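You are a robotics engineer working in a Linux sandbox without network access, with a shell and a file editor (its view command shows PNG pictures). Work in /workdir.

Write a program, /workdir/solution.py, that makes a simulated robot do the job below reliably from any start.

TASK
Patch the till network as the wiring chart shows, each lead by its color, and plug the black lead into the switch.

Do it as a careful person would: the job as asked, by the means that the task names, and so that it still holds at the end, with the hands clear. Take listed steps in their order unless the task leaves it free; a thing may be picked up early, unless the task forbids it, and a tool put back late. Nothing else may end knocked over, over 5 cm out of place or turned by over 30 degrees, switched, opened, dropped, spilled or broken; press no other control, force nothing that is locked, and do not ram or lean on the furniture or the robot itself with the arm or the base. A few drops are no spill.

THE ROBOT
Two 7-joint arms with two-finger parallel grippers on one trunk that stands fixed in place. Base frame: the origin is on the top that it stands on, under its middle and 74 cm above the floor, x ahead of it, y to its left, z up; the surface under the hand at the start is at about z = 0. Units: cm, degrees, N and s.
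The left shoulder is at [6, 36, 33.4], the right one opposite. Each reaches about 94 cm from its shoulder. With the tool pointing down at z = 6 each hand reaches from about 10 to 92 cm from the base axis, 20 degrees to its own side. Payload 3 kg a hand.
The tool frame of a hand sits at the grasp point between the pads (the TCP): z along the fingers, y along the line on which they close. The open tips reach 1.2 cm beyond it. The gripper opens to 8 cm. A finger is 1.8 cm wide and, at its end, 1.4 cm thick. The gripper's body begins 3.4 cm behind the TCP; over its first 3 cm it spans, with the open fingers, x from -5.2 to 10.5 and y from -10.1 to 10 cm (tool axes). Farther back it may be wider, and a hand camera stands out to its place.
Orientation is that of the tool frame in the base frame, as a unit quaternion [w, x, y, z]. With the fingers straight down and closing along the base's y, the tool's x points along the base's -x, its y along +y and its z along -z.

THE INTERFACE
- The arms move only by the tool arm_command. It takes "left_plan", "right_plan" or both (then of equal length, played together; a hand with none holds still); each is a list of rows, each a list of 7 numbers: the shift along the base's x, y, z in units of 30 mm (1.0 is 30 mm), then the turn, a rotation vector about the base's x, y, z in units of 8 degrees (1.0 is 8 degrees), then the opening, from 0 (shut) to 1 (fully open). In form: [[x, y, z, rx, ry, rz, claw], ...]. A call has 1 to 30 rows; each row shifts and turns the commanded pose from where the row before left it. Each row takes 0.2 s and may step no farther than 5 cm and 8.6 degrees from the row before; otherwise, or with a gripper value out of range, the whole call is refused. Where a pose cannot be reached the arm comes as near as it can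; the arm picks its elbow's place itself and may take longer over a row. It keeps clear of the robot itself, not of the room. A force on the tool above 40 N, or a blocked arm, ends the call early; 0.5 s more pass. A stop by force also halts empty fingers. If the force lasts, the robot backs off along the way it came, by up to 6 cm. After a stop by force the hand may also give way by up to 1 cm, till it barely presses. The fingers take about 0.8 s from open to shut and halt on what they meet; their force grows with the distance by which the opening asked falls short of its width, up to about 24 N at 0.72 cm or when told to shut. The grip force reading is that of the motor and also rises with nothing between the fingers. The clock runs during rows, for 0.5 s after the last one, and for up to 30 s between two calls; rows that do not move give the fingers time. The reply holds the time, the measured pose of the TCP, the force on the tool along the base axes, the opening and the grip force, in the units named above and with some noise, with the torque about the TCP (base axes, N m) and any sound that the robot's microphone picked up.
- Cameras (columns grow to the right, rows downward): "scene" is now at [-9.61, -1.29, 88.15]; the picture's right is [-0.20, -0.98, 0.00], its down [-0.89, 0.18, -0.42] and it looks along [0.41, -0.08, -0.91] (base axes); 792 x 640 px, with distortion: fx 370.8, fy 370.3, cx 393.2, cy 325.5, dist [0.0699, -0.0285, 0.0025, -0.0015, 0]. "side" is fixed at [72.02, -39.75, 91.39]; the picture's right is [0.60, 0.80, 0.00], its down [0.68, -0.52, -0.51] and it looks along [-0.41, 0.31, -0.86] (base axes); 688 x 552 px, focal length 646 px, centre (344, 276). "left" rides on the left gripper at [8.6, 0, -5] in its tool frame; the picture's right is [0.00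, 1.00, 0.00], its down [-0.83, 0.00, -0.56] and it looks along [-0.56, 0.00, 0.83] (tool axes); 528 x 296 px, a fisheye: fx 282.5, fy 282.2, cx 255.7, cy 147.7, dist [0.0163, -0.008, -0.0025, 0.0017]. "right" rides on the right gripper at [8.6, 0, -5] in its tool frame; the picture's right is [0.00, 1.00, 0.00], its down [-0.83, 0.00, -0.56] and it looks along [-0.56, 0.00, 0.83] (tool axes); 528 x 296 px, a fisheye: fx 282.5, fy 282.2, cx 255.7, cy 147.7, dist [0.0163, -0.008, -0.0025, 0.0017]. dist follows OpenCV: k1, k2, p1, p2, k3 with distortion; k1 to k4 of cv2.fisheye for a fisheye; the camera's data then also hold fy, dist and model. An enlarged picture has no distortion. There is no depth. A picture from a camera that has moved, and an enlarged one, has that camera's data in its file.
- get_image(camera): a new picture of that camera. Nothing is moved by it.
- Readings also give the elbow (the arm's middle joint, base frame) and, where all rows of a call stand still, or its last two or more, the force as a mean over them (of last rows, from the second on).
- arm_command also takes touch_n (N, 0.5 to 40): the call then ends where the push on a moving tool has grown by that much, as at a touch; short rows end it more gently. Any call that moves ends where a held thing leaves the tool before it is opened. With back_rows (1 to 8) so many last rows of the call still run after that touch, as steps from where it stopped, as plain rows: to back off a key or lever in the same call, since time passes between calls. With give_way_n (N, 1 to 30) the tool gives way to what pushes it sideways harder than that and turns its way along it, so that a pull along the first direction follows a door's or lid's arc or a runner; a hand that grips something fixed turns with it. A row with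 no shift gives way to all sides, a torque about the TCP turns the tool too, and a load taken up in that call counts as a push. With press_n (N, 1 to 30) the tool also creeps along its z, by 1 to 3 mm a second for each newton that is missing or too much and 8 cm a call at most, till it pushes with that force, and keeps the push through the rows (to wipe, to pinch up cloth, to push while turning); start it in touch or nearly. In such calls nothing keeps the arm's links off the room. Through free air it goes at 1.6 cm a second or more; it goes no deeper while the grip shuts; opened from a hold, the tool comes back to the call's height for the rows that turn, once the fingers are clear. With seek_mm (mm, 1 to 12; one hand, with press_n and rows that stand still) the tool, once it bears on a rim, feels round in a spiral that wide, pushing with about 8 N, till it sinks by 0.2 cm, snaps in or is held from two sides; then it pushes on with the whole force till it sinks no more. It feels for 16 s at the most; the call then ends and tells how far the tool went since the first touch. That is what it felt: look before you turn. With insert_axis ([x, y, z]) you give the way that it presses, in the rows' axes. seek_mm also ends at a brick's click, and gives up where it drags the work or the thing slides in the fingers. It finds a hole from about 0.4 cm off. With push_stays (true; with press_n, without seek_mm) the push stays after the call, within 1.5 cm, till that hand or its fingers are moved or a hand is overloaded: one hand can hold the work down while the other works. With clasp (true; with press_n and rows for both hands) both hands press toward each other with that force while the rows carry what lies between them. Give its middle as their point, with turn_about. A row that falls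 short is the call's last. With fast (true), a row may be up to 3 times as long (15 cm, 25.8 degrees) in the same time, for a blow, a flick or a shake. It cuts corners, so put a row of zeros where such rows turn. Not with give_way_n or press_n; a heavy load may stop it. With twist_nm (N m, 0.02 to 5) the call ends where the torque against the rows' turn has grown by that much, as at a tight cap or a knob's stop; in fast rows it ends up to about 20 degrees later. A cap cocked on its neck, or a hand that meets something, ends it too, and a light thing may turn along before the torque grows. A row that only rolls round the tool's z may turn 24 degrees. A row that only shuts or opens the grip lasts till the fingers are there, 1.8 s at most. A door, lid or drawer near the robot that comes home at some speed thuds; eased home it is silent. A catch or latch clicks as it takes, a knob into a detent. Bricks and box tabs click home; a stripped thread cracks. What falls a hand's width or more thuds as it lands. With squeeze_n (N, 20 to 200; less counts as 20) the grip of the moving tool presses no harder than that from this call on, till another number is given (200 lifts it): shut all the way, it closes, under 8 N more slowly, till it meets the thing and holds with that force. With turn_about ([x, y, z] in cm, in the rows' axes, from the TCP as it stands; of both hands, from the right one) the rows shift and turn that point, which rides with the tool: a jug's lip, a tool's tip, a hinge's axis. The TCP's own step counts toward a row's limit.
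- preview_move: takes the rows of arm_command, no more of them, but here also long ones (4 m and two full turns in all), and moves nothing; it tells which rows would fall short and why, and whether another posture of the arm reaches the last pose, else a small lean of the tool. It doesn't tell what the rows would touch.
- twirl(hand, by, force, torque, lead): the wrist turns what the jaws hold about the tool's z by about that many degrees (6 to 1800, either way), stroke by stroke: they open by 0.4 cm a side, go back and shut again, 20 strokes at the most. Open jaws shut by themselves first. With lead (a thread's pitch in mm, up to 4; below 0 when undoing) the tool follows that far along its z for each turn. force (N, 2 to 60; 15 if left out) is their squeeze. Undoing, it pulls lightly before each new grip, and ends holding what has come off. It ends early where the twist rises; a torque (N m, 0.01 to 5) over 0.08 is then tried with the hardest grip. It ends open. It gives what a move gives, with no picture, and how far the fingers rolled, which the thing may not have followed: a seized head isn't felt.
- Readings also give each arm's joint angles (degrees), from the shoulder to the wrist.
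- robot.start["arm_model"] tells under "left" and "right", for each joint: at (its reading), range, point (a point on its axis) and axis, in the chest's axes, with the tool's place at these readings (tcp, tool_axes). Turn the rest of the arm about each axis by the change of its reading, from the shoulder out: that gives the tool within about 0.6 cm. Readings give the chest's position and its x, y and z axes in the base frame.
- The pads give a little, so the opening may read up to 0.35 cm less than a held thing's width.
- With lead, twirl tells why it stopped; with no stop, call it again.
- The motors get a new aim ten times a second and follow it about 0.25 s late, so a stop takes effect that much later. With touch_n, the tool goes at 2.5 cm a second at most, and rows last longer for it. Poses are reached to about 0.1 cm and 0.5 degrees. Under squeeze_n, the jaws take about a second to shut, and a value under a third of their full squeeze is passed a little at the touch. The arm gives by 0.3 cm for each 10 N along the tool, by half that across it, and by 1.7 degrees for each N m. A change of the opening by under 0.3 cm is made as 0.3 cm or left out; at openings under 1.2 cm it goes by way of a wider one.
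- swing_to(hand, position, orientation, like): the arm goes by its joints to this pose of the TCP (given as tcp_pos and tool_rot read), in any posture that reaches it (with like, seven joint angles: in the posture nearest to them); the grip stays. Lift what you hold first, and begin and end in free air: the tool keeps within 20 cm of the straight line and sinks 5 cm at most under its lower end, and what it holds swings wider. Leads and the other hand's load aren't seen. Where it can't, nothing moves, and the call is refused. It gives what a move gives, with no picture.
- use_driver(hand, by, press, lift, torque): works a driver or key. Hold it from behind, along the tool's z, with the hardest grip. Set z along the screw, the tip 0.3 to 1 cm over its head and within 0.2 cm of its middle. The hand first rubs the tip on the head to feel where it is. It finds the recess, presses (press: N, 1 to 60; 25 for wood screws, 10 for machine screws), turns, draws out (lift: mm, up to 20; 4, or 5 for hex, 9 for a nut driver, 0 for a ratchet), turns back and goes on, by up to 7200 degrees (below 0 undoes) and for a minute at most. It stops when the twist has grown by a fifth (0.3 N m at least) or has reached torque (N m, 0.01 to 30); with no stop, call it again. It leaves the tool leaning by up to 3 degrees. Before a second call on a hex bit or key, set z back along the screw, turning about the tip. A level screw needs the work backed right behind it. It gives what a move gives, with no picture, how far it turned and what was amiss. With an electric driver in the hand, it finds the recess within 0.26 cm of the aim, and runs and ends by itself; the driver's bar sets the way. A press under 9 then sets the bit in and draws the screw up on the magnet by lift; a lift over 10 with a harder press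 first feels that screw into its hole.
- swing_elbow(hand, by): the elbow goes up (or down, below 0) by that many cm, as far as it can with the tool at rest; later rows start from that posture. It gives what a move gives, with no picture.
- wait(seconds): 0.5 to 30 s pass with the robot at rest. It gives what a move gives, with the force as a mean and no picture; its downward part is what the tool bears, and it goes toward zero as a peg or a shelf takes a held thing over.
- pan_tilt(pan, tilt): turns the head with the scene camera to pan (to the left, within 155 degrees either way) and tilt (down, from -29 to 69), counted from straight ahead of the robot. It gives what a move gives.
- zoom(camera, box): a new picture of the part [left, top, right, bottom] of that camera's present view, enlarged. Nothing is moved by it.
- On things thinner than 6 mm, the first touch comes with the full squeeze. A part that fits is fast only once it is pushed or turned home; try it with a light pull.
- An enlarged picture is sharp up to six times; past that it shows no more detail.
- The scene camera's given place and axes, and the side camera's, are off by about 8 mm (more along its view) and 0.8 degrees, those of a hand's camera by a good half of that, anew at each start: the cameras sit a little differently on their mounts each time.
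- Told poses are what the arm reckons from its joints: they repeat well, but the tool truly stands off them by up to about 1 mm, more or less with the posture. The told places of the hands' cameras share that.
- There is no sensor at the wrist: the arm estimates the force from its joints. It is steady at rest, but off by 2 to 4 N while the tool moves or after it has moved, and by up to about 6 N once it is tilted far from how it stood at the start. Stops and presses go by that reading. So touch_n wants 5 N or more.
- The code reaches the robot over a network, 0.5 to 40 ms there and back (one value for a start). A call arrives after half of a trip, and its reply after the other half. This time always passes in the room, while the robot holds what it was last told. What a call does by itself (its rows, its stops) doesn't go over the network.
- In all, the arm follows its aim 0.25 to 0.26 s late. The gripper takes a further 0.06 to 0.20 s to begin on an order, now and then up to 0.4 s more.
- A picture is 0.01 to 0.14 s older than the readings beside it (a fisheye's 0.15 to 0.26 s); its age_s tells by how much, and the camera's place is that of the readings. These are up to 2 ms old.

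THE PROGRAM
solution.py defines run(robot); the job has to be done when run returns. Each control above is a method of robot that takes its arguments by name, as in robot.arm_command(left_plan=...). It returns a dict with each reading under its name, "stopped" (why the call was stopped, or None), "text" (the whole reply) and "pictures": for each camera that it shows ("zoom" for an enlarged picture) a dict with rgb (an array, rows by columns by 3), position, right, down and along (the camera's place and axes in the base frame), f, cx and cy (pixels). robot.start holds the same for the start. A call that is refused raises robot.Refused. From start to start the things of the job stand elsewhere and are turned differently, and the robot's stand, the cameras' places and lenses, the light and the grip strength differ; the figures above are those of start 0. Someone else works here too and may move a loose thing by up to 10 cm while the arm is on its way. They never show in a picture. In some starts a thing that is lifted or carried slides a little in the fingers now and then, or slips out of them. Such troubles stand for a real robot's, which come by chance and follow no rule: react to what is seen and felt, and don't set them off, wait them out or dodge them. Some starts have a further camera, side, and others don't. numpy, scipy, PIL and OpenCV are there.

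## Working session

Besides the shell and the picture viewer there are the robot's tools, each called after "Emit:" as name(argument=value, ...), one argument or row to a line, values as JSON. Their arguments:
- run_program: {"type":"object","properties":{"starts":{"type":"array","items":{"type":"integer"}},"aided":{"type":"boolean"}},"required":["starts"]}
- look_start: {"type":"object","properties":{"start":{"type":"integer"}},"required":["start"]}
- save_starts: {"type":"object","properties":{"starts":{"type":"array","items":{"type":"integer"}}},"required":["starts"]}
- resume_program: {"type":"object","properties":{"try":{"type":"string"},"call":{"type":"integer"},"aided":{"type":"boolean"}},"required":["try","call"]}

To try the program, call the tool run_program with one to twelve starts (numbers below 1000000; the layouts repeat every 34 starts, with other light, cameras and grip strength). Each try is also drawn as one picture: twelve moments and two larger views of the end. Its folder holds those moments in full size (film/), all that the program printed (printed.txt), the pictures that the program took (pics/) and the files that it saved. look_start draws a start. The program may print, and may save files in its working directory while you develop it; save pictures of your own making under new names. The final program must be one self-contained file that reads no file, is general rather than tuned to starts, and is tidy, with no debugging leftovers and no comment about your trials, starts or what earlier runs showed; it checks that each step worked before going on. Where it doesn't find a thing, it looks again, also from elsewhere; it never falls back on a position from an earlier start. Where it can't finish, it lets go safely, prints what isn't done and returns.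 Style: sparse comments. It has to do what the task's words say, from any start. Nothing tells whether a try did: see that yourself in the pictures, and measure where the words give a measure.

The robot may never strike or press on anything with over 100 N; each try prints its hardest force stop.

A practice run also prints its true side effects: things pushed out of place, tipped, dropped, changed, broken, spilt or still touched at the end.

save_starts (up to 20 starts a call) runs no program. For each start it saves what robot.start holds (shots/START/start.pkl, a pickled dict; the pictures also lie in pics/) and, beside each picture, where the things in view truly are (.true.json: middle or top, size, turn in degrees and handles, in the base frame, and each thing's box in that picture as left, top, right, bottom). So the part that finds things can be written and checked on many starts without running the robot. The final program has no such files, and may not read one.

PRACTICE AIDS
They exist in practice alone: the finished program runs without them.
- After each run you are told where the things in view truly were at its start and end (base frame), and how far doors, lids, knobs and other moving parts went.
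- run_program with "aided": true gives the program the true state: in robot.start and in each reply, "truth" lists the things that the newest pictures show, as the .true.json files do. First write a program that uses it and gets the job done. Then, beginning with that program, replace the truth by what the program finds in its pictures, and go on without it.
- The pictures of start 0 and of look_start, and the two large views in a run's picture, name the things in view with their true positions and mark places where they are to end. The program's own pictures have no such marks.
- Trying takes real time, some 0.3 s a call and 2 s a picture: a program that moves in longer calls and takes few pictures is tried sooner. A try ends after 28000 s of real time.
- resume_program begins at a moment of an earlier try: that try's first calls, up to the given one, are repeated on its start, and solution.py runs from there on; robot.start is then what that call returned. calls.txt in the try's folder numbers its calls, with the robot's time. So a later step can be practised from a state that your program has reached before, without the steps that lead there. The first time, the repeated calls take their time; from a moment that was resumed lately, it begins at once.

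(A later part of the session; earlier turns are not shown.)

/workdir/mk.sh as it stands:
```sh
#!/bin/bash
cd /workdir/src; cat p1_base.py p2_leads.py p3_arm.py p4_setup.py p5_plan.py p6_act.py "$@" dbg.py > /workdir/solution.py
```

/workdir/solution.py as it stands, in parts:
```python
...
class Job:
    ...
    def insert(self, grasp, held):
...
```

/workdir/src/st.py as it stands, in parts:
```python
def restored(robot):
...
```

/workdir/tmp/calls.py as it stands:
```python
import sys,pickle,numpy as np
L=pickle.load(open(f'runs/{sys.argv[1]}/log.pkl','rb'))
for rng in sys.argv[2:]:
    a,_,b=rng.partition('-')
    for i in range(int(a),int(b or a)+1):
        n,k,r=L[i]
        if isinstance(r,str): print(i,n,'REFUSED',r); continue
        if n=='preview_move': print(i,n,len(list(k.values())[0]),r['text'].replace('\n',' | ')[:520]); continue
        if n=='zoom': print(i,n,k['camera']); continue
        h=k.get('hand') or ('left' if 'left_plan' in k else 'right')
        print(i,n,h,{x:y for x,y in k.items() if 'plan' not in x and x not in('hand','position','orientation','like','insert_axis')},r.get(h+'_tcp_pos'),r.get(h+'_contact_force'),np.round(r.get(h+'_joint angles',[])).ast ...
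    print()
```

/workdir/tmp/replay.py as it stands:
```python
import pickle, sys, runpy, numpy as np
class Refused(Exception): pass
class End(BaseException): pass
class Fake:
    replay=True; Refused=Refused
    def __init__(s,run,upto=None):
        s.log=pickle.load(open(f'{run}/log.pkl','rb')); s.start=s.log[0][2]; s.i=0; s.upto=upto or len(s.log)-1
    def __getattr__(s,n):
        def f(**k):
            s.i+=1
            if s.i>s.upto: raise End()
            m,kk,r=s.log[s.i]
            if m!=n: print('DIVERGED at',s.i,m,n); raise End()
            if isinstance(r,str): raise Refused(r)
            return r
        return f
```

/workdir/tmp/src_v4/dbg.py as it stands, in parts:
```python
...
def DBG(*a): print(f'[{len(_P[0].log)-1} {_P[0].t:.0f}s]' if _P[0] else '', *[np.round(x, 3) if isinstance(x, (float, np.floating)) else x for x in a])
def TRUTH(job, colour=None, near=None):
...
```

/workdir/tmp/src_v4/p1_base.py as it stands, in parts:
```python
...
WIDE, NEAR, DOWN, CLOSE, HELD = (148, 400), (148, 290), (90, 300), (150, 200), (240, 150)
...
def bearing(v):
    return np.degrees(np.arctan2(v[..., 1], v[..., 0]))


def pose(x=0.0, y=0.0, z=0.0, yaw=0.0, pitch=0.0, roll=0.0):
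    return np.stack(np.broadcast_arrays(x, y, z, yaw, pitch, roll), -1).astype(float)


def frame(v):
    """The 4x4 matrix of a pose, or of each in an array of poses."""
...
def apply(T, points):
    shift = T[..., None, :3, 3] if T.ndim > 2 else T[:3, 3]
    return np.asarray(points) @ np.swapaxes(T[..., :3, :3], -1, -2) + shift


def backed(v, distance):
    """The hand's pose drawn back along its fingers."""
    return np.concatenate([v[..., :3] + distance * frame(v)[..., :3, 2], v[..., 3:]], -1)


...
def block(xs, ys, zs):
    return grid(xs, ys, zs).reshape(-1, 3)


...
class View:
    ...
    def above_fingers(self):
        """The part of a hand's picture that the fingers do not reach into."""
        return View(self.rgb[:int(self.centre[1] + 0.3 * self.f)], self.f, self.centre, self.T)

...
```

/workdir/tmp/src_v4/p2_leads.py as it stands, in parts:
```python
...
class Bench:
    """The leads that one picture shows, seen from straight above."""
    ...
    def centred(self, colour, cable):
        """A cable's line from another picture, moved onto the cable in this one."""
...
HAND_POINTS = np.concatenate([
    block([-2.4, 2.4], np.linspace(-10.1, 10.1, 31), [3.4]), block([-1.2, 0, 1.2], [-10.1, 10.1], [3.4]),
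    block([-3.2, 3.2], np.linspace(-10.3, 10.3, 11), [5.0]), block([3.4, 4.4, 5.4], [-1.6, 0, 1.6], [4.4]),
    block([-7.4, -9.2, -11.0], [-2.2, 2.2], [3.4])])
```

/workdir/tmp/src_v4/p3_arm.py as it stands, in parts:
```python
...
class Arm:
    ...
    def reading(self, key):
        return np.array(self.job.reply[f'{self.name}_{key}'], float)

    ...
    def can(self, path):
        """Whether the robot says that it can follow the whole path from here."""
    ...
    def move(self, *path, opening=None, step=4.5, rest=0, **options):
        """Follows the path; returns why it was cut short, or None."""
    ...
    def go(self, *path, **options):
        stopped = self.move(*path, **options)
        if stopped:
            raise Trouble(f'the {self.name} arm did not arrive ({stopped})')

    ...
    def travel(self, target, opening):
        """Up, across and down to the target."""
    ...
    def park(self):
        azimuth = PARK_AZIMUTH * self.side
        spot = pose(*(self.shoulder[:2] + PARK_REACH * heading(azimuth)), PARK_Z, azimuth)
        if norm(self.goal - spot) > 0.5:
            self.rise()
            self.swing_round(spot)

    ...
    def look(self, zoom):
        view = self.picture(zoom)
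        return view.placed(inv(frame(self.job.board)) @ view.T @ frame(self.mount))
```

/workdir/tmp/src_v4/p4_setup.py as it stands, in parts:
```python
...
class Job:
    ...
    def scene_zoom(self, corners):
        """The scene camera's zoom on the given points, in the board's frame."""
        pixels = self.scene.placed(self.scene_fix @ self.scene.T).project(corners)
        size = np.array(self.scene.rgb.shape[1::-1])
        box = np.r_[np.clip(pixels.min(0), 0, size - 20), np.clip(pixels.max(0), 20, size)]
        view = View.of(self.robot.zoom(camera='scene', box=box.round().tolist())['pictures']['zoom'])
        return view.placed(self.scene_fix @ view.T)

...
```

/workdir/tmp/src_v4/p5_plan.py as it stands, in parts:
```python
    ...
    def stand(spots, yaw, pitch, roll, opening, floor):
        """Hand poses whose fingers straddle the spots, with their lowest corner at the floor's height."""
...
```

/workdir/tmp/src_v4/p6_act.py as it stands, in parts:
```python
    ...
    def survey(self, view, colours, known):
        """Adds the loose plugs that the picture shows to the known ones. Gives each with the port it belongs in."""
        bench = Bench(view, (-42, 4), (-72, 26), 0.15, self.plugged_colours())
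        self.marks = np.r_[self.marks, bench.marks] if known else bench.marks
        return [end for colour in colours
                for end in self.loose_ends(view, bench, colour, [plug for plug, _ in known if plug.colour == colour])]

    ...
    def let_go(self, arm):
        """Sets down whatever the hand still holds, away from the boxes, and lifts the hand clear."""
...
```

```bash
cd /workdir && cat > src/x4.py <<'E'


def run(robot):
    job = restored(robot)
    def state():
        job.park()
        ends = job.survey(job.scene_zoom(block([-34, 8], [20, -66], [0])), ['green'], [])
        DBG('state', [(p.pose[[0, 1, 3]].round(0), len(p.cable)) for p, _ in ends], [t[1].round(2)[[0, 1, 2, 3]] for t in TRUTH(job, 'green')])
        return min(ends, key=lambda e: e[0].pose[1])
    for n, height, roll in ((24, 22, 50), (24, 22, 50), (24, 22, 65), (24, 22, 65), (16, 22, 50), (16, 22, 50), (34, 22, 50), (34, 22, 50)):
        try:
            plug, port = state()
            n = min(n, len(plug.cable) - 4)
            arm = job.arms[0]
            hand = job.stand(np.array([[*plug.cable[n], 0.3]]), np.array([bearing(plug.cable[n - 2] - plug.cable[n + 2])]), 0, 0, 2.0, 0.06)[0]
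            arm.travel(backed(hand, 6), 2.0)
            view = arm.look(CLOSE)
            bench = Bench(view.above_fingers(), (hand[0] - 11, hand[0] + 11), (hand[1] - 11, hand[1] + 11), 0.1, set())
            hand[:2] = bench.centred('green', plug.cable)[n]
            arm.go(backed(hand, 2), opening=2.0, rest=2)
            arm.move(hand + np.r_[(arm.aim - arm.at)[:3], 0, 0, 0], step=0.5, touch_n=12)
            arm.move(opening=0.0)
            DBG('width', arm.reading('gripper_width'), n, height, roll, hand)
            y = -50 + n / 2 + 4
            for sign in (-1, 1):
                down = pose(-21, y, 0, -90, 0, sign * roll)
                down[2] = 1.7 - apply(frame(down), HAND_POINTS)[:, 2].min()
                top = pose(-21 + 4 * sign, y, height, -90)
                path = [hand + pose(z=3), top, top + pose(roll=sign * roll), down]
                if arm.can(path): break
            else:
                DBG('cannot'); job.let_go(arm); continue
            DBG('turn', sign, down, arm.move(*path, step=2.5, rest=1, touch_n=15))
            arm.move(opening=3.5)
            arm.move(down * [1, 1, 1, 1, 1, 0], step=1.5)
        except Trouble as t:
            print(t)
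    state()
E
./mk.sh st.py x4.py; python3 -c "import solution"
```

```text
(no output)
```

Emit:
resume_program(
  try="017_start4",
  call=307,
  aided=true,
)

```text
start 4: the program ran to its end; ended at 841 s after 130 calls; force stops 0; side effects: net green lead a is still touched; picture: runs/023_start4/film.png
truly, at the start (base frame, cm): yellow patch lead middle [29.5, 22.8, 0.3]; yellow plug middle [28.5, 46.6, 0.7], turned 2.0 degrees; yellow plug middle [30.5, -1.1, 0.7], turned -178.0 degrees; green patch lead middle [9.2, -1.0, 0.3]; green plug middle [4.9, 22.5, 0.7], turned 10.0 degrees; green plug middle [13.3, -24.5, 0.7], turned -170.0 degrees; red patch lead middle [23.1, 6.2, 0.3]; red plug middle [23.6, 30.1, 0.7], turned -1.0 degrees; red plug middle [22.5, -17.7, 0.7], turned 179.0 degrees; black power lead middle [25.0, -25.8, 0.6]; black plug middle [27.1, -21.7, 0.7], turned -71.0 degrees; wiring chart middle [56.3, 10.6, 13.3], turned -90.0 degrees; line laser middle [107.5, -30.0, -10.5], turned -90.0 degrees; chrome spout nut middle [38.6, -43.0, 0.6], turned -90.0 degrees; faucet lever middle [33.6, -35.2, 0.8], turned 0.0 degrees; chrome valve cover middle [38.6, -50.5, 1.6], turned -90.0 degrees
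truly, at the end (base frame, cm): yellow patch lead middle [25.6, 14.4, 2.0]; yellow plug middle [33.9, 32.0, 3.4], turned -88.0 degrees; yellow plug middle [33.8, -0.7, 3.4], turned -91.0 degrees; green patch lead middle [13.0, 6.2, 0.5]; green plug middle [3.6, 25.6, 0.8], turned -128.0 degrees; green plug middle [6.5, -14.6, 0.7], turned -36.0 degrees; red patch lead middle [23.1, 8.8, 1.7]; red plug middle [33.9, 23.3, 3.4], turned -89.0 degrees; red plug middle [33.8, -4.9, 3.4], turned -92.0 degrees; black power lead middle [25.0, -25.8, 0.6]; black plug middle [27.1, -21.7, 0.7], turned -71.0 degrees; faucet leaflet middle [55.4, -73.0, 13.3], turned -90.0 degrees; chrome valve cover middle [38.6, -50.5, 1.6], turned -90.0 degrees; swing spout middle [19.5, -72.8, 3.5], turned 0.0 degrees; bonnet nut middle [30.8, -50.5, 0.8], turned -90.0 degrees; white bearing ring middle [21.0, -57.5, 0.4], turned -90.0 degrees
0.  ] None
[18 555s] state [(array([-33.,  -5., 138.]), 84), (array([ -23.,  -49., -106.]), 84)] [array([-32.32,  -6.48,   0.79, -39.86]), array([-22.19, -48.  ,   0.69,  72.14])]
[26 568s] width 0.36 24 22 50 [ -17.87  -34.22    1.26 -101.61    0.      0.  ]
[28 585s] turn -1 [-21.   -34.     7.25 -90.     0.   -50.  ] None
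[34 597s] state [(array([-34.,  -5., 133.]), 84), (array([ -22.,  -49., -102.]), 84)] [array([-33.55,  -5.37,   0.79,  45.14]), array([-22.67, -48.39,   0.79, 172.14])]
[42 609s] width 0.36 24 22 65 [-19.15 -33.86   1.26 -88.54   0.     0.  ]
[44 626s] turn -1 [-21.   -34.     9.42 -90.     0.   -65.  ] None
[50 637s] state [(array([-32.,  -6., 136.]), 84), (array([ -23.,  -49., -112.]), 84)] [array([-32.01,  -5.98,   0.69, 137.14]), array([ -22.79,  -49.13,    0.69, -111.86])]
[58 651s] width 0.38 24 22 65 [-18.46 -34.28   1.26 -90.12   0.     0.  ]
[60 667s] turn -1 [-21.   -34.     9.42 -90.     0.   -65.  ] None
[66 680s] state [(array([-33.,  -5., 132.]), 84), (array([ -23.,  -49., -106.]), 84)] [array([-32.75,  -5.57,   0.79,  45.14]), array([ -23.29,  -48.78,    0.79, -148.86])]
[74 691s] width 0.41 16 22 50 [ -19.26  -38.07    1.26 -101.9     0.      0.  ]
[76 708s] turn -1 [-21.   -38.     7.25 -90.     0.   -50.  ] None
[82 719s] state [(array([-34.,  -5., 132.]), 84), (array([ -22.,  -49., -103.]), 84)] [array([-32.95,  -5.47,   0.79,  45.14]), array([ -22.67,  -48.91,    0.79, -145.86])]
[90 730s] width 0.41 16 22 50 [-19.18 -37.98   1.26 -99.33   0.     0.  ]
[92 747s] turn -1 [-21.   -38.     7.25 -90.     0.   -50.  ] None
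[98 758s] state [(array([-34.,  -5., 135.]), 84), (array([ -22.,  -50., -102.]), 84)] [array([-33.34,  -6.41,   0.79, -43.86]), array([-21.43, -48.29,   0.69,  76.14])]
[106 770s] width 0.39 34 22 50 [-18.97 -29.27   1.26 -71.59   0.     0.  ]
[108 787s] turn -1 [-21.   -29.     7.25 -90.     0.   -50.  ] None
[114 799s] state [(array([-31.,  -6., 142.]), 84), (array([ -28.,  -47., -125.]), 84)] [array([-30.08,  -6.73,   0.79, -34.86]), array([-27.62, -46.2 ,   0.69,  54.14])]
   # 121 stopped in row 5 (left hand): the force on the tool changed by as much as was asked []
[122 812s] width 0.0 34 22 50 [-17.97 -29.56   1.26 -90.98   0.     0.  ]
[124 829s] turn -1 [-21.   -29.     7.25 -90.     0.   -50.  ] None
[130 841s] state [(array([-31.,  -6., 140.]), 84), (array([ -28.,  -47., -126.]), 84)] [array([-30.4 ,  -6.86,   0.79, -37.86]), array([-27.52, -46.2 ,   0.69,  54.14])]
real 486 cpu 4 calls 131
```

```bash
cd /workdir; python3 tmp/calls.py 017_start9 314-321 | cut -c1-170; cat > tmp/grab2.py <<'E'
"""collects bench-fit inputs and truth from runs"""
import sys, importlib.util, io, contextlib; sys.path.insert(0,'tmp')
from replay import *
for run in sys.argv[1:]:
    sp=importlib.util.spec_from_file_location('S',f'runs/{run}/solution.py'); S=importlib.util.module_from_spec(sp); sys.modules['S']=S; sp.loader.exec_module(S)
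    r=Fake('runs/'+run); out=[]; F=S.fit_plug; J=[]; I=S.Job.__init__
    def init(s,r): J.append(s); I(s,r)
    S.Job.__init__=init
    def fit(v,colour,prior,spread,*a):
        res=F(v,colour,prior,spread,*a)
        if not a:
            t=S.TRUTH(J[0],colour); tr=min((p for _,p in t),key=lambda p:np.linalg.norm(p[:2]-prior[:2])) if t else None
            out.append(dict(run=run,call=r.i,rgb=v.rgb,f=v.f,centre=v.centre,T=v.T,colour=colour,prior=prior.copy(),truth=tr,got=res[0].copy(),match=res[1]))
        return res
    S.fit_plug=fit
    try:
        with contextlib.redirect_stdout(io.StringIO()): S.run(r)
    except End: pass
    except Exception as e: print(e)
    pickle.dump(out,open(f'tmp/bench_{run}.pkl','wb')); print(run,len(out))
E
export OMP_NUM_THREADS=1 OPENBLAS_NUM_THREADS=1; echo 017_start9 017_start4 017_start18 017_start29 017_start3 017_start10 017_start27 017_start24 | timeout 570 xargs -P 2 -n 1 python3 tmp/grab2.py 2>&1 | grep -v Warn
```

```text
314 arm_command right {} [24.12, 19.48, 1.26] [-2.3, -1.6, 1.1] [68, 38, 3, 117, -5, 25, 61] None
315 arm_command right {} [24.13, 19.49, 6.5] [-2.4, -0.9, -0.8] [68, 31, 4, 119, -4, 30, 61] None
316 preview_move 12 every row is in reach
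317 arm_command right {'touch_n': 15.0} [21.37, 15.48, 6.52] [0.0, -0.4, -0.7] [69, 26, 4, 129, -4, 25, 62] None
318 arm_command right {'touch_n': 12} [21.39, 15.49, 1.3] [-0.8, -0.9, -0.3] [71, 33, 2, 127, -3, 20, 62] None
319 arm_command right {} [21.39, 15.49, 1.29] [-0.8, -1.0, -0.3] [71, 33, 2, 127, -3, 20, 62] None
320 arm_command right {} [21.41, 13.42, 33.01] [-1.7, 0.0, -1.2] [66, -5, 6, 125, 1, 60, 58] None
321 swing_to right {} [50.33, -23.81, 35.49] [-1.2, -1.3, -1.8] [15, -16, 0, 133, 0, 63, 29] None

  r = _umath_linalg.det(a, signature=signature)
SVD did not converge
017_start4 15
017_start18 26
017_start9 82
017_start3 20
017_start10 20
017_start29 48
017_start24 14
017_start27 27
```

```bash
cd /workdir && cat mk.sh && wc -l src/*.py && cat src/p1_base.py
```

```text
#!/bin/bash
cd /workdir/src; cat p1_base.py p2_leads.py p3_arm.py p4_setup.py p5_plan.py p6_act.py "$@" dbg.py > /workdir/solution.py
   36 src/dbg.py
  271 src/p1_base.py
  238 src/p2_leads.py
  203 src/p3_arm.py
  161 src/p4_setup.py
  170 src/p5_plan.py
  335 src/p6_act.py
   17 src/st.py
    9 src/x1.py
   32 src/x2.py
   43 src/x3.py
   38 src/x4.py
 1553 total
"""Patches the till network as its wiring chart shows, then plugs the black lead into the switch.

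Poses are [x, y, z, yaw, pitch, roll] in cm and degrees. Unless named otherwise they are in the
board's frame: origin on the bench under the TILL port, x into the boxes, y to the left, z up.
A plug's frame sits where its nose leaves its body, x along the nose. A hand's frame sits at the
TCP, x away from its camera, z up its fingers.
"""
from dataclasses import dataclass
from itertools import product

import cv2
import numpy as np
from numpy.linalg import inv, norm
from scipy import ndimage as ndi
from scipy.optimize import least_squares
from scipy.spatial import cKDTree
from scipy.spatial.transform import Rotation

PATCH_COLOURS = ('yellow', 'green', 'red')
COLOURS = PATCH_COLOURS + ('black',)
PORT_NAMES = ('TILL', 'PRINTER', 'CAMERA', 'SPARE', 'PORT 1', 'PORT 2', 'PORT 3', 'PORT 4', 'POWER')
PORTS = np.array([[0.0, -y, 3.4] for y in (0, 4.4, 8.8, 13.2, 24.4, 28.6, 32.8, 37.0, 42.8)])
OUTLETS, SWITCH, POWER = range(0, 4), range(4, 9), 8
BOX_TOP, BOX_DEPTH, SWITCH_WIDTH, SWITCH_MIDDLE = 6.0, 8.9, 23.9, -33.65
CHART_FOOT, CHART_SLOPE = 12.6, 55.0

# Solid things as x range, y range and height: the board, the outlets, the switch, the supply, the chart.
SOLIDS = [(-0.1, 11, -58, 5.8, 1.2), (0, 8.9, -16.2, 2.8, 6), (0, 8.9, -45.6, -21.7, 6),
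          (1.3, 9.6, -55.1, -50.2, 5), (12, 35, -70, 25, 27)]
SUPPLY_EXIT, BLACK_LENGTH, PATCH_LENGTH = np.array([0.9, -52.5, 2.5]), 36.0, 49.5
BODY, TAIL, PATCH_NOSE, BLACK_NOSE = 2.48, -3.73, 1.3, 1.0
GRIP_X, CARRY_Z, CARRY_PITCH, SNAG = -1.6, 6.5, 12.0, 15.0

# Hand camera zooms: middle row and width, in pixels of the plain picture.
WIDE, NEAR, DOWN, CLOSE, HELD = (148, 400), (148, 290), (90, 300), (150, 200), (240, 150)
PARK_REACH, PARK_AZIMUTH, PARK_Z, TRAVEL_Z = 40.0, 42.0, 38.0, 33.0
GLARE = 0.1
FLIP = np.diag([-1.0, 1.0, -1.0])


class Trouble(Exception):
    """A step did not work."""


# ---------------------------------------------------------------- geometry

def wrap(angle):
    return (angle + 180.0) % 360.0 - 180.0


def heading(angle):
    angle = np.radians(angle)
    return np.stack([np.cos(angle), np.sin(angle)], -1)


def bearing(v):
    return np.degrees(np.arctan2(v[..., 1], v[..., 0]))


def pose(x=0.0, y=0.0, z=0.0, yaw=0.0, pitch=0.0, roll=0.0):
    return np.stack(np.broadcast_arrays(x, y, z, yaw, pitch, roll), -1).astype(float)


def frame(v):
    """The 4x4 matrix of a pose, or of each in an array of poses."""
    T = np.zeros(v.shape[:-1] + (4, 4))
    angles = (v[..., 3:] * [1, -1, 1]).reshape(-1, 3)
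    T[..., :3, :3] = Rotation.from_euler('ZYX', angles, degrees=True).as_matrix().reshape(T[..., :3, :3].shape)
    T[..., :3, 3], T[..., 3, 3] = v[..., :3], 1.0
    return T


def coords(T, near_yaw=0.0):
    yaw, dip, roll = Rotation.from_matrix(T[:3, :3]).as_euler('ZYX', degrees=True)
    return np.r_[T[:3, 3], near_yaw + wrap(yaw - near_yaw), -dip, roll]


def apply(T, points):
    shift = T[..., None, :3, 3] if T.ndim > 2 else T[:3, 3]
    return np.asarray(points) @ np.swapaxes(T[..., :3, :3], -1, -2) + shift


def backed(v, distance):
    """The hand's pose drawn back along its fingers."""
    return np.concatenate([v[..., :3] + distance * frame(v)[..., :3, 2], v[..., 3:]], -1)


def grid(xs, ys, zs):
    return np.stack(np.meshgrid(xs, ys, zs, indexing='ij'), -1).astype(float)


def combinations(*options):
    return [axis.ravel() for axis in np.meshgrid(*options, indexing='ij')]


def block(xs, ys, zs):
    return grid(xs, ys, zs).reshape(-1, 3)


def sub_peak(values):
    i = int(np.clip(np.argmax(values), 1, len(values) - 2))
    bend = values[i - 1] - 2 * values[i] + values[i + 1]
    return i + (np.clip(0.5 * (values[i - 1] - values[i + 1]) / bend, -1, 1) if bend < 0 else 0)


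# ---------------------------------------------------------------- pictures

@dataclass
class View:
    rgb: np.ndarray
    f: float
    centre: np.ndarray
    T: np.ndarray

    @classmethod
    def of(cls, picture):
        T = np.eye(4)
        u, _, v = np.linalg.svd(np.array([picture['right'], picture['down'], picture['along']], float).T)
        T[:3, :3], T[:3, 3] = u @ v, picture['position']
        return cls(picture['rgb'], picture['f'], np.array([picture['cx'], picture['cy']]), T)

    def placed(self, T):
        return View(self.rgb, self.f, self.centre, T)

    def above_fingers(self):
        """The part of a hand's picture that the fingers do not reach into."""
        return View(self.rgb[:int(self.centre[1] + 0.3 * self.f)], self.f, self.centre, self.T)

    def project(self, points):
        local = (points - self.T[:3, 3]) @ self.T[:3, :3]
        return self.f * local[..., :2] / np.maximum(local[..., 2:], 1e-3) + self.centre

    def behind(self, point, z):
        """Where the line of sight through the point comes down to that height."""
        ray = point - self.T[:3, 3]
        return point[:2] + ray[:2] * (z - point[2]) / ray[2]

    def scale(self, point):
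        """Pixels per cm at that point."""
        return self.f / ((point - self.T[:3, 3]) @ self.T[:3, 2])

    def shows(self, pixels, margin=2):
        return np.all((pixels > margin) & (pixels < np.array(self.rgb.shape[1::-1]) - 1 - margin), -1)

    def sample(self, points):
        """The picture at a 2-D grid of points, and where it has them in view."""
        pixels = np.clip(self.project(points), -9, 9999).astype(np.float32)
        image = cv2.remap(self.rgb, pixels[..., 0], pixels[..., 1], cv2.INTER_LINEAR,
                          borderMode=cv2.BORDER_REPLICATE)
        return image, self.shows(pixels)


def tint(rgb, colour):
    """Positive where the picture has that colour."""
    smooth = cv2.GaussianBlur(rgb.astype(np.float32), (0, 0), 0.8)
    log = np.log(smooth + 8)
    warm, gold = log[..., 0] - log[..., 1], log[..., 1] - log[..., 2]
    if colour == 'red':
        return np.minimum(warm - 0.42, warm - gold - 0.25)
    if colour == 'green':
        return 2 * np.minimum(-warm - 0.15, gold + 0.02)
    if colour == 'yellow':
        return np.minimum(gold - 1.5 * warm - 0.33, 2 * (warm + 0.1))
    if colour == 'blue':
        return np.minimum(-warm - gold - 0.3, -gold - 0.1)
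    wood = (warm + gold > 0.22) & (warm + gold < 0.9)
    level, hue = np.median([log[..., 0][wood], (warm + gold)[wood]], 1) if wood.any() else (5.0, 0.45)
    darkness = level - log.max(-1)
    return np.minimum(darkness - 0.4, hue * (0.62 + 0.2 * np.clip(darkness, 0, 1)) - np.abs(warm) - np.abs(gold))


def blobs(mask):
    """The mask's connected parts as arrays of (row, column), largest first."""
    labels, _ = ndi.label(mask, np.ones((3, 3)))
    parts = [np.argwhere(labels[box] == n + 1) + [box[0].start, box[1].start]
             for n, box in enumerate(ndi.find_objects(labels))]
    return sorted(parts, key=len, reverse=True)


def find_board(view, around, reach, cell):
    """The board's pose in the view's frame, from the outline of the blue switch's top."""
    steps = np.arange(-reach, reach, cell)
    points = grid(around[0] + steps, around[1] + steps, [BOX_TOP])[:, :, 0]
    image, seen = view.sample(points)
    gap = np.ones((int(1.2 / cell) | 1,) * 2, np.uint8)
    mask = cv2.morphologyEx(((tint(image, 'blue') > 0) & seen).astype(np.uint8), cv2.MORPH_CLOSE, gap)
    found = []
    for part in blobs(cv2.morphologyEx(mask, cv2.MORPH_OPEN, gap))[:6]:
        xy = points[part[:, 0], part[:, 1], :2]
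        middle, size, angle = cv2.minAreaRect(xy.astype(np.float32))
        if not (21 < max(size) < 29 and 7.5 < min(size) < 15 and len(xy) * cell ** 2 > 0.7 * np.prod(size)):
            continue
        yaw = angle + (90 if size[0] > size[1] else 0)
        if heading(yaw) @ (middle - view.T[:2, 3]) < 0:
            yaw += 180
        ahead, left = heading(yaw), heading(yaw + 90)
        # The front and end faces are blue too, so only the back strip of the top is measured.
        back = np.percentile(xy @ ahead, 99) + 0.1
        ends = np.percentile((xy @ left)[xy @ ahead > back - 1.5], [1, 99])
        camera = view.T[:2, 3] @ left
        side = (ends.mean() if ends[0] < camera < ends[1] else
                ends[0] + SWITCH_WIDTH / 2 - 0.2 if camera > ends[1] else ends[1] - SWITCH_WIDTH / 2 + 0.2)
        origin = (back - BOX_DEPTH) * ahead + (side - SWITCH_MIDDLE) * left
        found.append((norm(middle - view.T[:2, 3]), pose(*origin, 0, wrap(yaw))))
    return min(found, key=lambda item: item[0])[1] if found else None


def find_port(view, place, search, is_round):
    """Where the port's dark opening shows on the face, within `search` cm of `place`."""
    cell, run = 0.02, (9 if is_round else 35)
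    half_w, half_h = (16, 16) if is_round else (32, 23)
    slack = 5 if search > 1 else 3
    edge_room = slack + 4
    spare = int(search / cell) + edge_room
    ys, zs = (-cell * np.arange(-n - spare, n + spare + 1) for n in (half_w, half_h))
    image, _ = view.sample(place + grid([0], ys, zs)[0].transpose(1, 0, 2))
    grey = np.log(image.mean(2) + 10)
    across = ndi.uniform_filter1d(ndi.gaussian_filter(grey, 1.5, order=(0, 1)), run, 0)
    down = ndi.uniform_filter1d(ndi.gaussian_filter(grey, 1.5, order=(1, 0)), run, 1)
    sides = [np.roll(ndi.maximum_filter1d(sign * edge, 2 * slack + 1, axis), -sign * half, axis)
             for edge, axis, half in ((across, 1, half_w), (down, 0, half_h)) for sign in (-1, 1)]
    top, left = half_h + edge_room, half_w + edge_room
    score = ndi.gaussian_filter(np.min(sides, 0), 1.5)[top:-top, left:-left]
    if score.max() < 0.02:
        return None
    i, j = np.add(np.unravel_index(score.argmax(), score.shape), (top, left))

    def middle(line, at, half):
        starts = {sign: at + sign * half - edge_room for sign in (-1, 1)}
        return np.mean([n + sub_peak(sign * line[n:n + 2 * edge_room + 1]) for sign, n in starts.items()])

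    found = place + [0, ys[0] - cell * middle(across[i], j, half_w), zs[0] - cell * middle(down[:, j], i, half_h)]
    return found if view.shows(view.project(found), 0.7 * view.scale(found)) else None


def read_chart(view):
    """Follows each coloured line of the chart's drawing to the two squares that it joins."""
    cell = 0.08
    up, across = np.arange(36, 8, -cell), np.arange(25, -65, -cell)
    run, rise = heading(CHART_SLOPE)
    points = np.stack(np.broadcast_arrays(CHART_FOOT + run * up[:, None], across, rise * up[:, None]), -1)
    image, seen = view.sample(points)
    panels = [p for p in blobs((tint(image, 'blue') > 0) & seen)[:4] if 12 < np.ptp(p[:, 1]) * cell < 20]
    if not panels:
        return None
    panel = panels[0]
    top, bottom, width = panel[:, 0].min(), panel[:, 0].max(), np.ptp(panel[:, 1])
    first, last = max(int(panel[:, 1].min() - 1.15 * width), 0), panel[:, 1].max()
    drawing = image[top:int(bottom + 0.4 * width), first:last]
    tips = {}
    for colour in PATCH_COLOURS:
        line = [p for p in blobs(tint(drawing, colour) > 0) if len(p) > 60]
        if not line:
            return None
        line = np.concatenate(line)
        outlet_side = line[:, 1] < panel[:, 1].min() - first
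        if outlet_side.all() or not outlet_side.any():
            return None
        tips[colour] = [p[p[:, 0] <= p[:, 0].min() + 3].mean(0) for p in (line[outlet_side], line[~outlet_side])]
    rows, columns = np.concatenate(list(tips.values())).T
    every = np.arange(drawing.shape[1])
    level = np.polyval(np.polyfit(columns, rows, 1), every) - 0.022 * width
    profile = ndi.map_coordinates(drawing[..., 2].astype(float), [level, every], order=1)
    dark = profile < 0.7 * np.median(image[panel[:, 0], panel[:, 1], 2])
    squares = np.array(sorted(p[:, 1].mean() for p in blobs(dark[None]) if len(p) > 0.05 * width))
    if len(squares) != len(PORTS):
        return None
    wiring = {colour: [int(np.abs(squares - tip[1]).argmin()) for tip in ends] for colour, ends in tips.items()}
    used = sum(wiring.values(), [])
    fits = np.abs(squares[used] - columns).max() < 0.04 * width and len(set(used) - {POWER}) == len(used)
    return wiring if fits and all(a in OUTLETS and b in SWITCH for a, b in wiring.values()) else None
```

```bash
cd /workdir && cat src/p2_leads.py
```

```text
# ---------------------------------------------------------------- plugs and leads

def plug_hulls():
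    """A plug's rounded body and its tapered sleeve, as points on two convex hulls."""
    rounding, corner = 0.14, block([0, 1], [0, 1], [0, 1])[1:]
    corner = np.array([BODY / 2, 0.743, 0.71]) - rounding + rounding * corner / norm(corner, axis=1, keepdims=True)
    body = (block([-1, 1], [-1, 1], [-1, 1])[:, None] * corner).reshape(-1, 3) - [BODY / 2, 0, 0]
    ring = heading(np.arange(0, 360, 15))
    return body, np.concatenate([np.c_[np.full(len(ring), x), r * ring] for x, r in ((-BODY, 0.54), (TAIL, 0.32))])


PLUG_HULLS = plug_hulls()


def outline(view, v):
    """Points of the plug, in its own frame, that lie on its silhouette, and their normals in the picture."""
    hulls, rims = [], []
    for part in PLUG_HULLS:
        pixels = view.project(apply(frame(v), part)).astype(np.float32)
        order = cv2.convexHull(pixels, returnPoints=False).ravel()
        ring = part[np.r_[order, order[0]]]
        along = np.r_[0, np.cumsum(norm(np.diff(ring, axis=0), axis=1))]
        rims.append(np.stack([np.interp(np.arange(0, along[-1], 0.1), along, axis) for axis in ring.T], 1))
        hulls.append(pixels[order])
    points, normals = [], []
    for rim, other in zip(rims, hulls[::-1]):
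        pixels = view.project(apply(frame(v), rim))
        free = np.array([cv2.pointPolygonTest(other, tuple(map(float, pixel)), False) < 0 for pixel in pixels])
        free &= rim[:, 0] > TAIL + 0.1
        points.append(rim[free])
        normals.append(heading(bearing(np.roll(pixels, -1, 0) - np.roll(pixels, 1, 0)) - 90)[free])
    return np.concatenate(points), np.concatenate(normals)


def softened(error):
    return np.sign(error) * np.sqrt(np.log1p(error ** 2))


def fit_plug(view, colour, prior, spread, shifts=((0, 0, 0, 0, 0, 0),), sides=True):
    """Fits the plug's silhouette to its colour. Gives its pose and the share of outline that matches."""
    mask = (tint(view.rgb, colour) > (0 if colour == 'black' else -GLARE)).astype(np.uint8)
    inside, outside = (cv2.distanceTransform(m, cv2.DIST_L2, cv2.DIST_MASK_PRECISE) for m in (mask, 1 - mask))
    field = cv2.GaussianBlur(np.clip(outside - inside, -300, 300), (0, 0), 1.0) / view.scale(prior[:3])

    def rim(v):
        points = outline(view, v)[0]
        return points[sides | (np.abs(points[:, 1]) < 0.56)]

    def gaps(v, points):
        pixels = view.project(apply(frame(v), points))
        return ndi.map_coordinates(field, pixels.T[::-1], order=1, mode='constant', cval=1.0)

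    def cost(v, points, soft):
        return np.r_[softened(gaps(v, points) / soft), (v - prior) / spread]

    best = None
    for shift in shifts:
        v = prior + shift
        for soft in (0.25, 0.08, 0.04):
            v = least_squares(cost, v, x_scale=[1, 1, 1, 30, 30, 30], args=(rim(v), soft), max_nfev=25).x
        match = np.mean(np.abs(gaps(v, rim(v))) < 0.06)
        if best is None or match > best[1] + 0.03:
            best = v, match
        if match > 0.85:
            break
    return sharpen_fit(view, best[0], prior, spread), best[1]


def sharpen_fit(view, v, prior, spread):
    """Moves the outline to where the picture is half way from the colour inside it to that outside."""
    image, scale = cv2.GaussianBlur(view.rgb.astype(np.float32), (0, 0), 0.7), view.scale(v[:3])

    def cost(v, points, edges, normals, weights):
        gaps = np.sum((view.project(apply(frame(v), points)) - edges) * normals, 1) / scale
        return np.r_[weights * softened(gaps / 0.025), (v - prior) / spread]

    for reach in (0.16, 0.12, 0.09):
        points, normals = outline(view, v)
        pixels, offsets = view.project(apply(frame(v), points)), np.linspace(-1, 1, 21) * max(reach * scale, 4)
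        cuts = (pixels[:, None] + offsets[:, None] * normals[:, None]).astype(np.float32)
        cuts = cv2.remap(image, cuts[..., 0], cuts[..., 1], cv2.INTER_LINEAR, borderMode=cv2.BORDER_REPLICATE)
        outer = cuts[:, -3:].mean(1)
        contrast = cuts[:, :3].mean(1) - outer
        share = np.einsum('nkc,nc->nk', cuts - outer[:, None], contrast) / (np.sum(contrast ** 2, 1)[:, None] + 1)
        edges = pixels + normals * (2 * np.clip(share, 0, 1).mean(1, keepdims=True) - 1) * offsets[-1]
        weights = np.clip(norm(contrast, axis=1) / 20 - 1, 0, 1)
        v = least_squares(cost, v, x_scale=[1, 1, 1, 30, 30, 30], args=(points, edges, normals, weights), max_nfev=25).x
    return v


def fit_held(view, colour, guess):
    """Fits the plug between the fingers, in the hand's frame."""
    shifts = [pose(), pose(-0.5), pose(0.5), pose(pitch=15), pose(pitch=-15), pose(z=-0.5), pose(1.0), pose(-1.0)]
    held, match = fit_plug(view, colour, guess * [1, 0, 1, 0, 1, 1], [0.3, 0.1, 0.2, 1.5, 6, 5], shifts, colour != 'black')
    # The picture tells distance poorly, so only a large slide along the plug is believed.
    ray = held[:3] - view.T[:3, 3]
    held[:3] -= ray / ray[0] * np.clip(held[0] - guess[0], -0.25, 0.55)
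    return sharpen_fit(view, held, held, [0.002, 0.1, 0.2, 1.0, 2, 2]), match


@dataclass
class Plug:
    colour: str
    pose: np.ndarray
    cable: np.ndarray
    hidden: int = 0


class Bench:
    """The leads that one picture shows, seen from straight above."""

    def __init__(self, view, xs, ys, cell, plugged):
        self.cell, self.corner = cell, np.array([xs[0], ys[0]])
        points = grid(np.arange(*xs, cell), np.arange(*ys, cell), [0.6])[:, :, 0]
        pixels = view.project(points)
        seen = view.shows(pixels) & ~((points[..., 0] > 0.2) & (np.abs(points[..., 1] + 26.1) < 32.5))
        tints = {colour: ndi.map_coordinates(tint(view.rgb, colour), np.moveaxis(pixels, -1, 0)[::-1], order=1)
                 for colour in COLOURS}
        masks = {colour: (tinted > 0) & seen for colour, tinted in tints.items()}
        # The blurred edge between green and wood looks yellow, and the shade beside a lead black.
        masks['yellow'] &= ~ndi.maximum_filter(masks['green'], 3)
        masks['black'] &= ~ndi.maximum_filter(np.any([masks[c] for c in PATCH_COLOURS], 0), int(0.7 / cell) | 1)
        masks['black'] &= norm(points[..., :2] - SUPPLY_EXIT[:2], axis=-1) < BLACK_LENGTH
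        self.masks = {colour: mask.astype(np.float32) for colour, mask in masks.items()}
        self.cord = ((tints['black'] > -0.1) & seen).astype(np.float32)
        self.plugs = {colour: self.find_plugs(colour) for colour in COLOURS}
        masks['black'] &= (points[..., 0] < -1.8) | (points[..., 1] < -47)
        marks, nose = [], block(np.arange(0, 1.2, cell), np.arange(-0.5, 0.55, cell), [0])
        for n, colour in enumerate(COLOURS):
            mask = ndi.binary_opening(masks[colour], np.ones((2, 2)))
            tall = ndi.uniform_filter(self.masks[colour], int(1.1 / cell) | 1) > 0.85
            tall = ndi.maximum_filter(tall, int(1.4 / cell) | 1) | ((points[..., 0] > -8) & (colour in plugged))
            marks.append(np.c_[points[mask][:, :2], tall[mask], np.full(mask.sum(), n)])
            marks += [np.c_[apply(frame(plug.pose), nose)[:, :2], np.tile([1, n], (len(nose), 1))] for plug in self.plugs[colour]]
        self.marks = np.concatenate(marks)

    def at(self, image, xy, order=0):
        return ndi.map_coordinates(image, np.moveaxis((xy - self.corner) / self.cell, -1, 0), order=order)

    def find_plugs(self, colour):
        """The plugs of that colour, best first."""
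        own = self.masks[colour]
        # Where another lead lies on top, it is taken as half likely to hide this one.
        mask = np.maximum(own, 0.5 * np.max([self.masks[c] for c in PATCH_COLOURS], 0))
        dense = ndi.uniform_filter(mask, int(1.5 / self.cell) | 1) > 0.62
        dense &= ndi.uniform_filter(own, int(1.5 / self.cell) | 1) > 0.3
        stride = max(1, round(0.15 / self.cell))
        middles = np.argwhere(dense[::stride, ::stride]) * stride * self.cell + self.corner
        if not len(middles):
            return []
        middles = middles[::1 + len(middles) // 3000]
        half = BODY / 2
        regions = [(0.7, block(np.linspace(0.2 - half, half - 0.2, 6), [-0.55, -0.2, 0.2, 0.55], [0])),
                   (0.3, block(-half - np.linspace(0.3, 1.8, 6), [0], [0])),
                   (-0.35, block(half + np.linspace(0.45, 1.2, 3), [-0.4, 0, 0.4], [0])),
                   (-0.35, block(np.linspace(-half, half, 5), [-1.3, 1.3], [0])),
                   (-0.3, block(-half - np.linspace(0.6, 1.4, 3), [-0.85, 0.85], [0]))]
        yaws = np.arange(-180, 180, 5.0)
        score = sum(weight * self.at(mask if weight > 0 else own,
                                     middles[:, None, None] + apply(frame(pose(yaw=yaws)), region)[..., :2]).mean(2)
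                    for weight, region in regions)
        found = []
        while score.max() > 0.66 and len(found) < 6:
            i = score.max(1).argmax()
            near = norm(middles - middles[i], axis=1) < 2.2
            rows, columns = np.nonzero((score > score.max() - 0.03) & near[:, None])
            yaw = bearing(heading(yaws[columns]).mean(0))
            front = middles[rows].mean(0) + half * heading(yaw)
            cable = self.trace(colour, front + TAIL * heading(yaw), yaw + 180)
            if len(cable) > 3:
                found.append((score.max() + 0.01 * min(len(cable), 40), Plug(colour, pose(*front, 0.7, yaw), cable)))
            score[near] = 0
        return [plug for _, plug in sorted(found, key=lambda item: -item[0])]

    def trace(self, colour, start, yaw):
        """Follows a cable in steps of 0.5 cm, across short gaps."""
        soft = ndi.gaussian_filter(self.cord if colour == 'black' else self.masks[colour], 0.22 / self.cell)
        turns, points, gap = np.arange(-24.0, 25, 3), [start], 0
        while len(points) < 84 and gap < 8:
            ahead = points[-1] + heading(yaw + turns)[:, None] * np.array([0.6, 1.1, 1.6])[:, None]
            score = self.at(soft, ahead, 1).mean(1) - 0.001 * np.abs(turns)
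            gap = gap + 1 if score.max() < 0.2 else 0
            yaw += 0 if gap else turns[score.argmax()]
            points.append(points[-1] + 0.5 * heading(yaw))
        return np.array(points[:len(points) - gap])

    def hidden_end(self, colour, cable):
        """Where the plug would lie if the cable, as far as it was traced, ran straight on."""
        length = BLACK_LENGTH + TAIL if colour == 'black' else PATCH_LENGTH + 2 * TAIL
        yaw, hidden = bearing(cable[-1] - cable[-6]), max(1, int(2 * length) - len(cable))
        rest = cable[-1] + 0.5 * np.arange(hidden, 0, -1)[:, None] * heading(yaw)
        return Plug(colour, pose(*(rest[0] - TAIL * heading(yaw)), 0.7, yaw), np.r_[rest, cable[::-1]], hidden)

    def centred(self, colour, cable):
        """A cable's line from another picture, moved onto the cable in this one."""
        across = heading(bearing(np.gradient(cable, axis=0)) + 90)
        offsets = np.arange(-1.5, 1.55, 0.05)
        cuts = self.at(self.masks[colour], cable[:, None] + across[:, None] * offsets[:, None])
        width = cuts.sum(1) * 0.05
        good = np.flatnonzero((width > 0.2) & (width < 0.9))
        if len(good) < 6:
            return None
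        shift = np.interp(np.arange(len(cable)), good, (cuts @ offsets)[good] / cuts.sum(1)[good])
        return cable + across * shift[:, None]


def without(marks, plug):
    """The marks (x, y, tall, colour) of all but this plug and its cable."""
    local = apply(inv(frame(plug.pose * [1, 1, 0, 1, 0, 0])), marks[:, :3] * [1, 1, 0])
    body = (np.abs(local[:, 0] + 1.3) < 3.3) & (np.abs(local[:, 1]) < 1.6)
    cable = cKDTree(plug.cable).query(marks[:, :2], distance_upper_bound=0.9)[0] < 0.9
    colours = np.array(COLOURS)[marks[:, 3].astype(int)]
    return marks[~((body | cable) & (colours == plug.colour) | body & (colours == 'black'))]


def covered(marks, hands, half_width):
    """How many marks lie under or between the fingers, for each pose."""
    counts = np.zeros(len(hands), int)
    if len(marks):
        near = cKDTree(marks[:, :2]).query_ball_point(hands[:, :2], np.hypot(1.0, half_width))
        for n, (hand, width) in enumerate(zip(hands, np.broadcast_to(half_width, len(hands)))):
            offsets = marks[near[n], :2] - hand[:2]
            counts[n] = np.sum((np.abs(offsets @ heading(hand[3])) < 1.0) & (np.abs(offsets @ heading(hand[3] + 90)) < width))
    return counts


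def finger_points(opening):
    pads = block([-0.9, 0.9], [opening / 2, opening / 2 + 1.4], [-1.2, 0.8])
    shanks = np.concatenate([block([-1, 1], [opening / 2 + 1.4 + 0.42 * (z - 0.8)], [z]) for z in (1.5, 2.2, 2.9)])
    return np.concatenate([np.r_[pads, shanks] * [1, side, 1] for side in (-1, 1)])


HAND_POINTS = np.concatenate([
    block([-2.4, 2.4], np.linspace(-10.1, 10.1, 31), [3.4]), block([-1.2, 0, 1.2], [-10.1, 10.1], [3.4]),
    block([-3.2, 3.2], np.linspace(-10.3, 10.3, 11), [5.0]), block([3.4, 4.4, 5.4], [-1.6, 0, 1.6], [4.4]),
    block([-7.4, -9.2, -11.0], [-2.2, 2.2], [3.4])])
```

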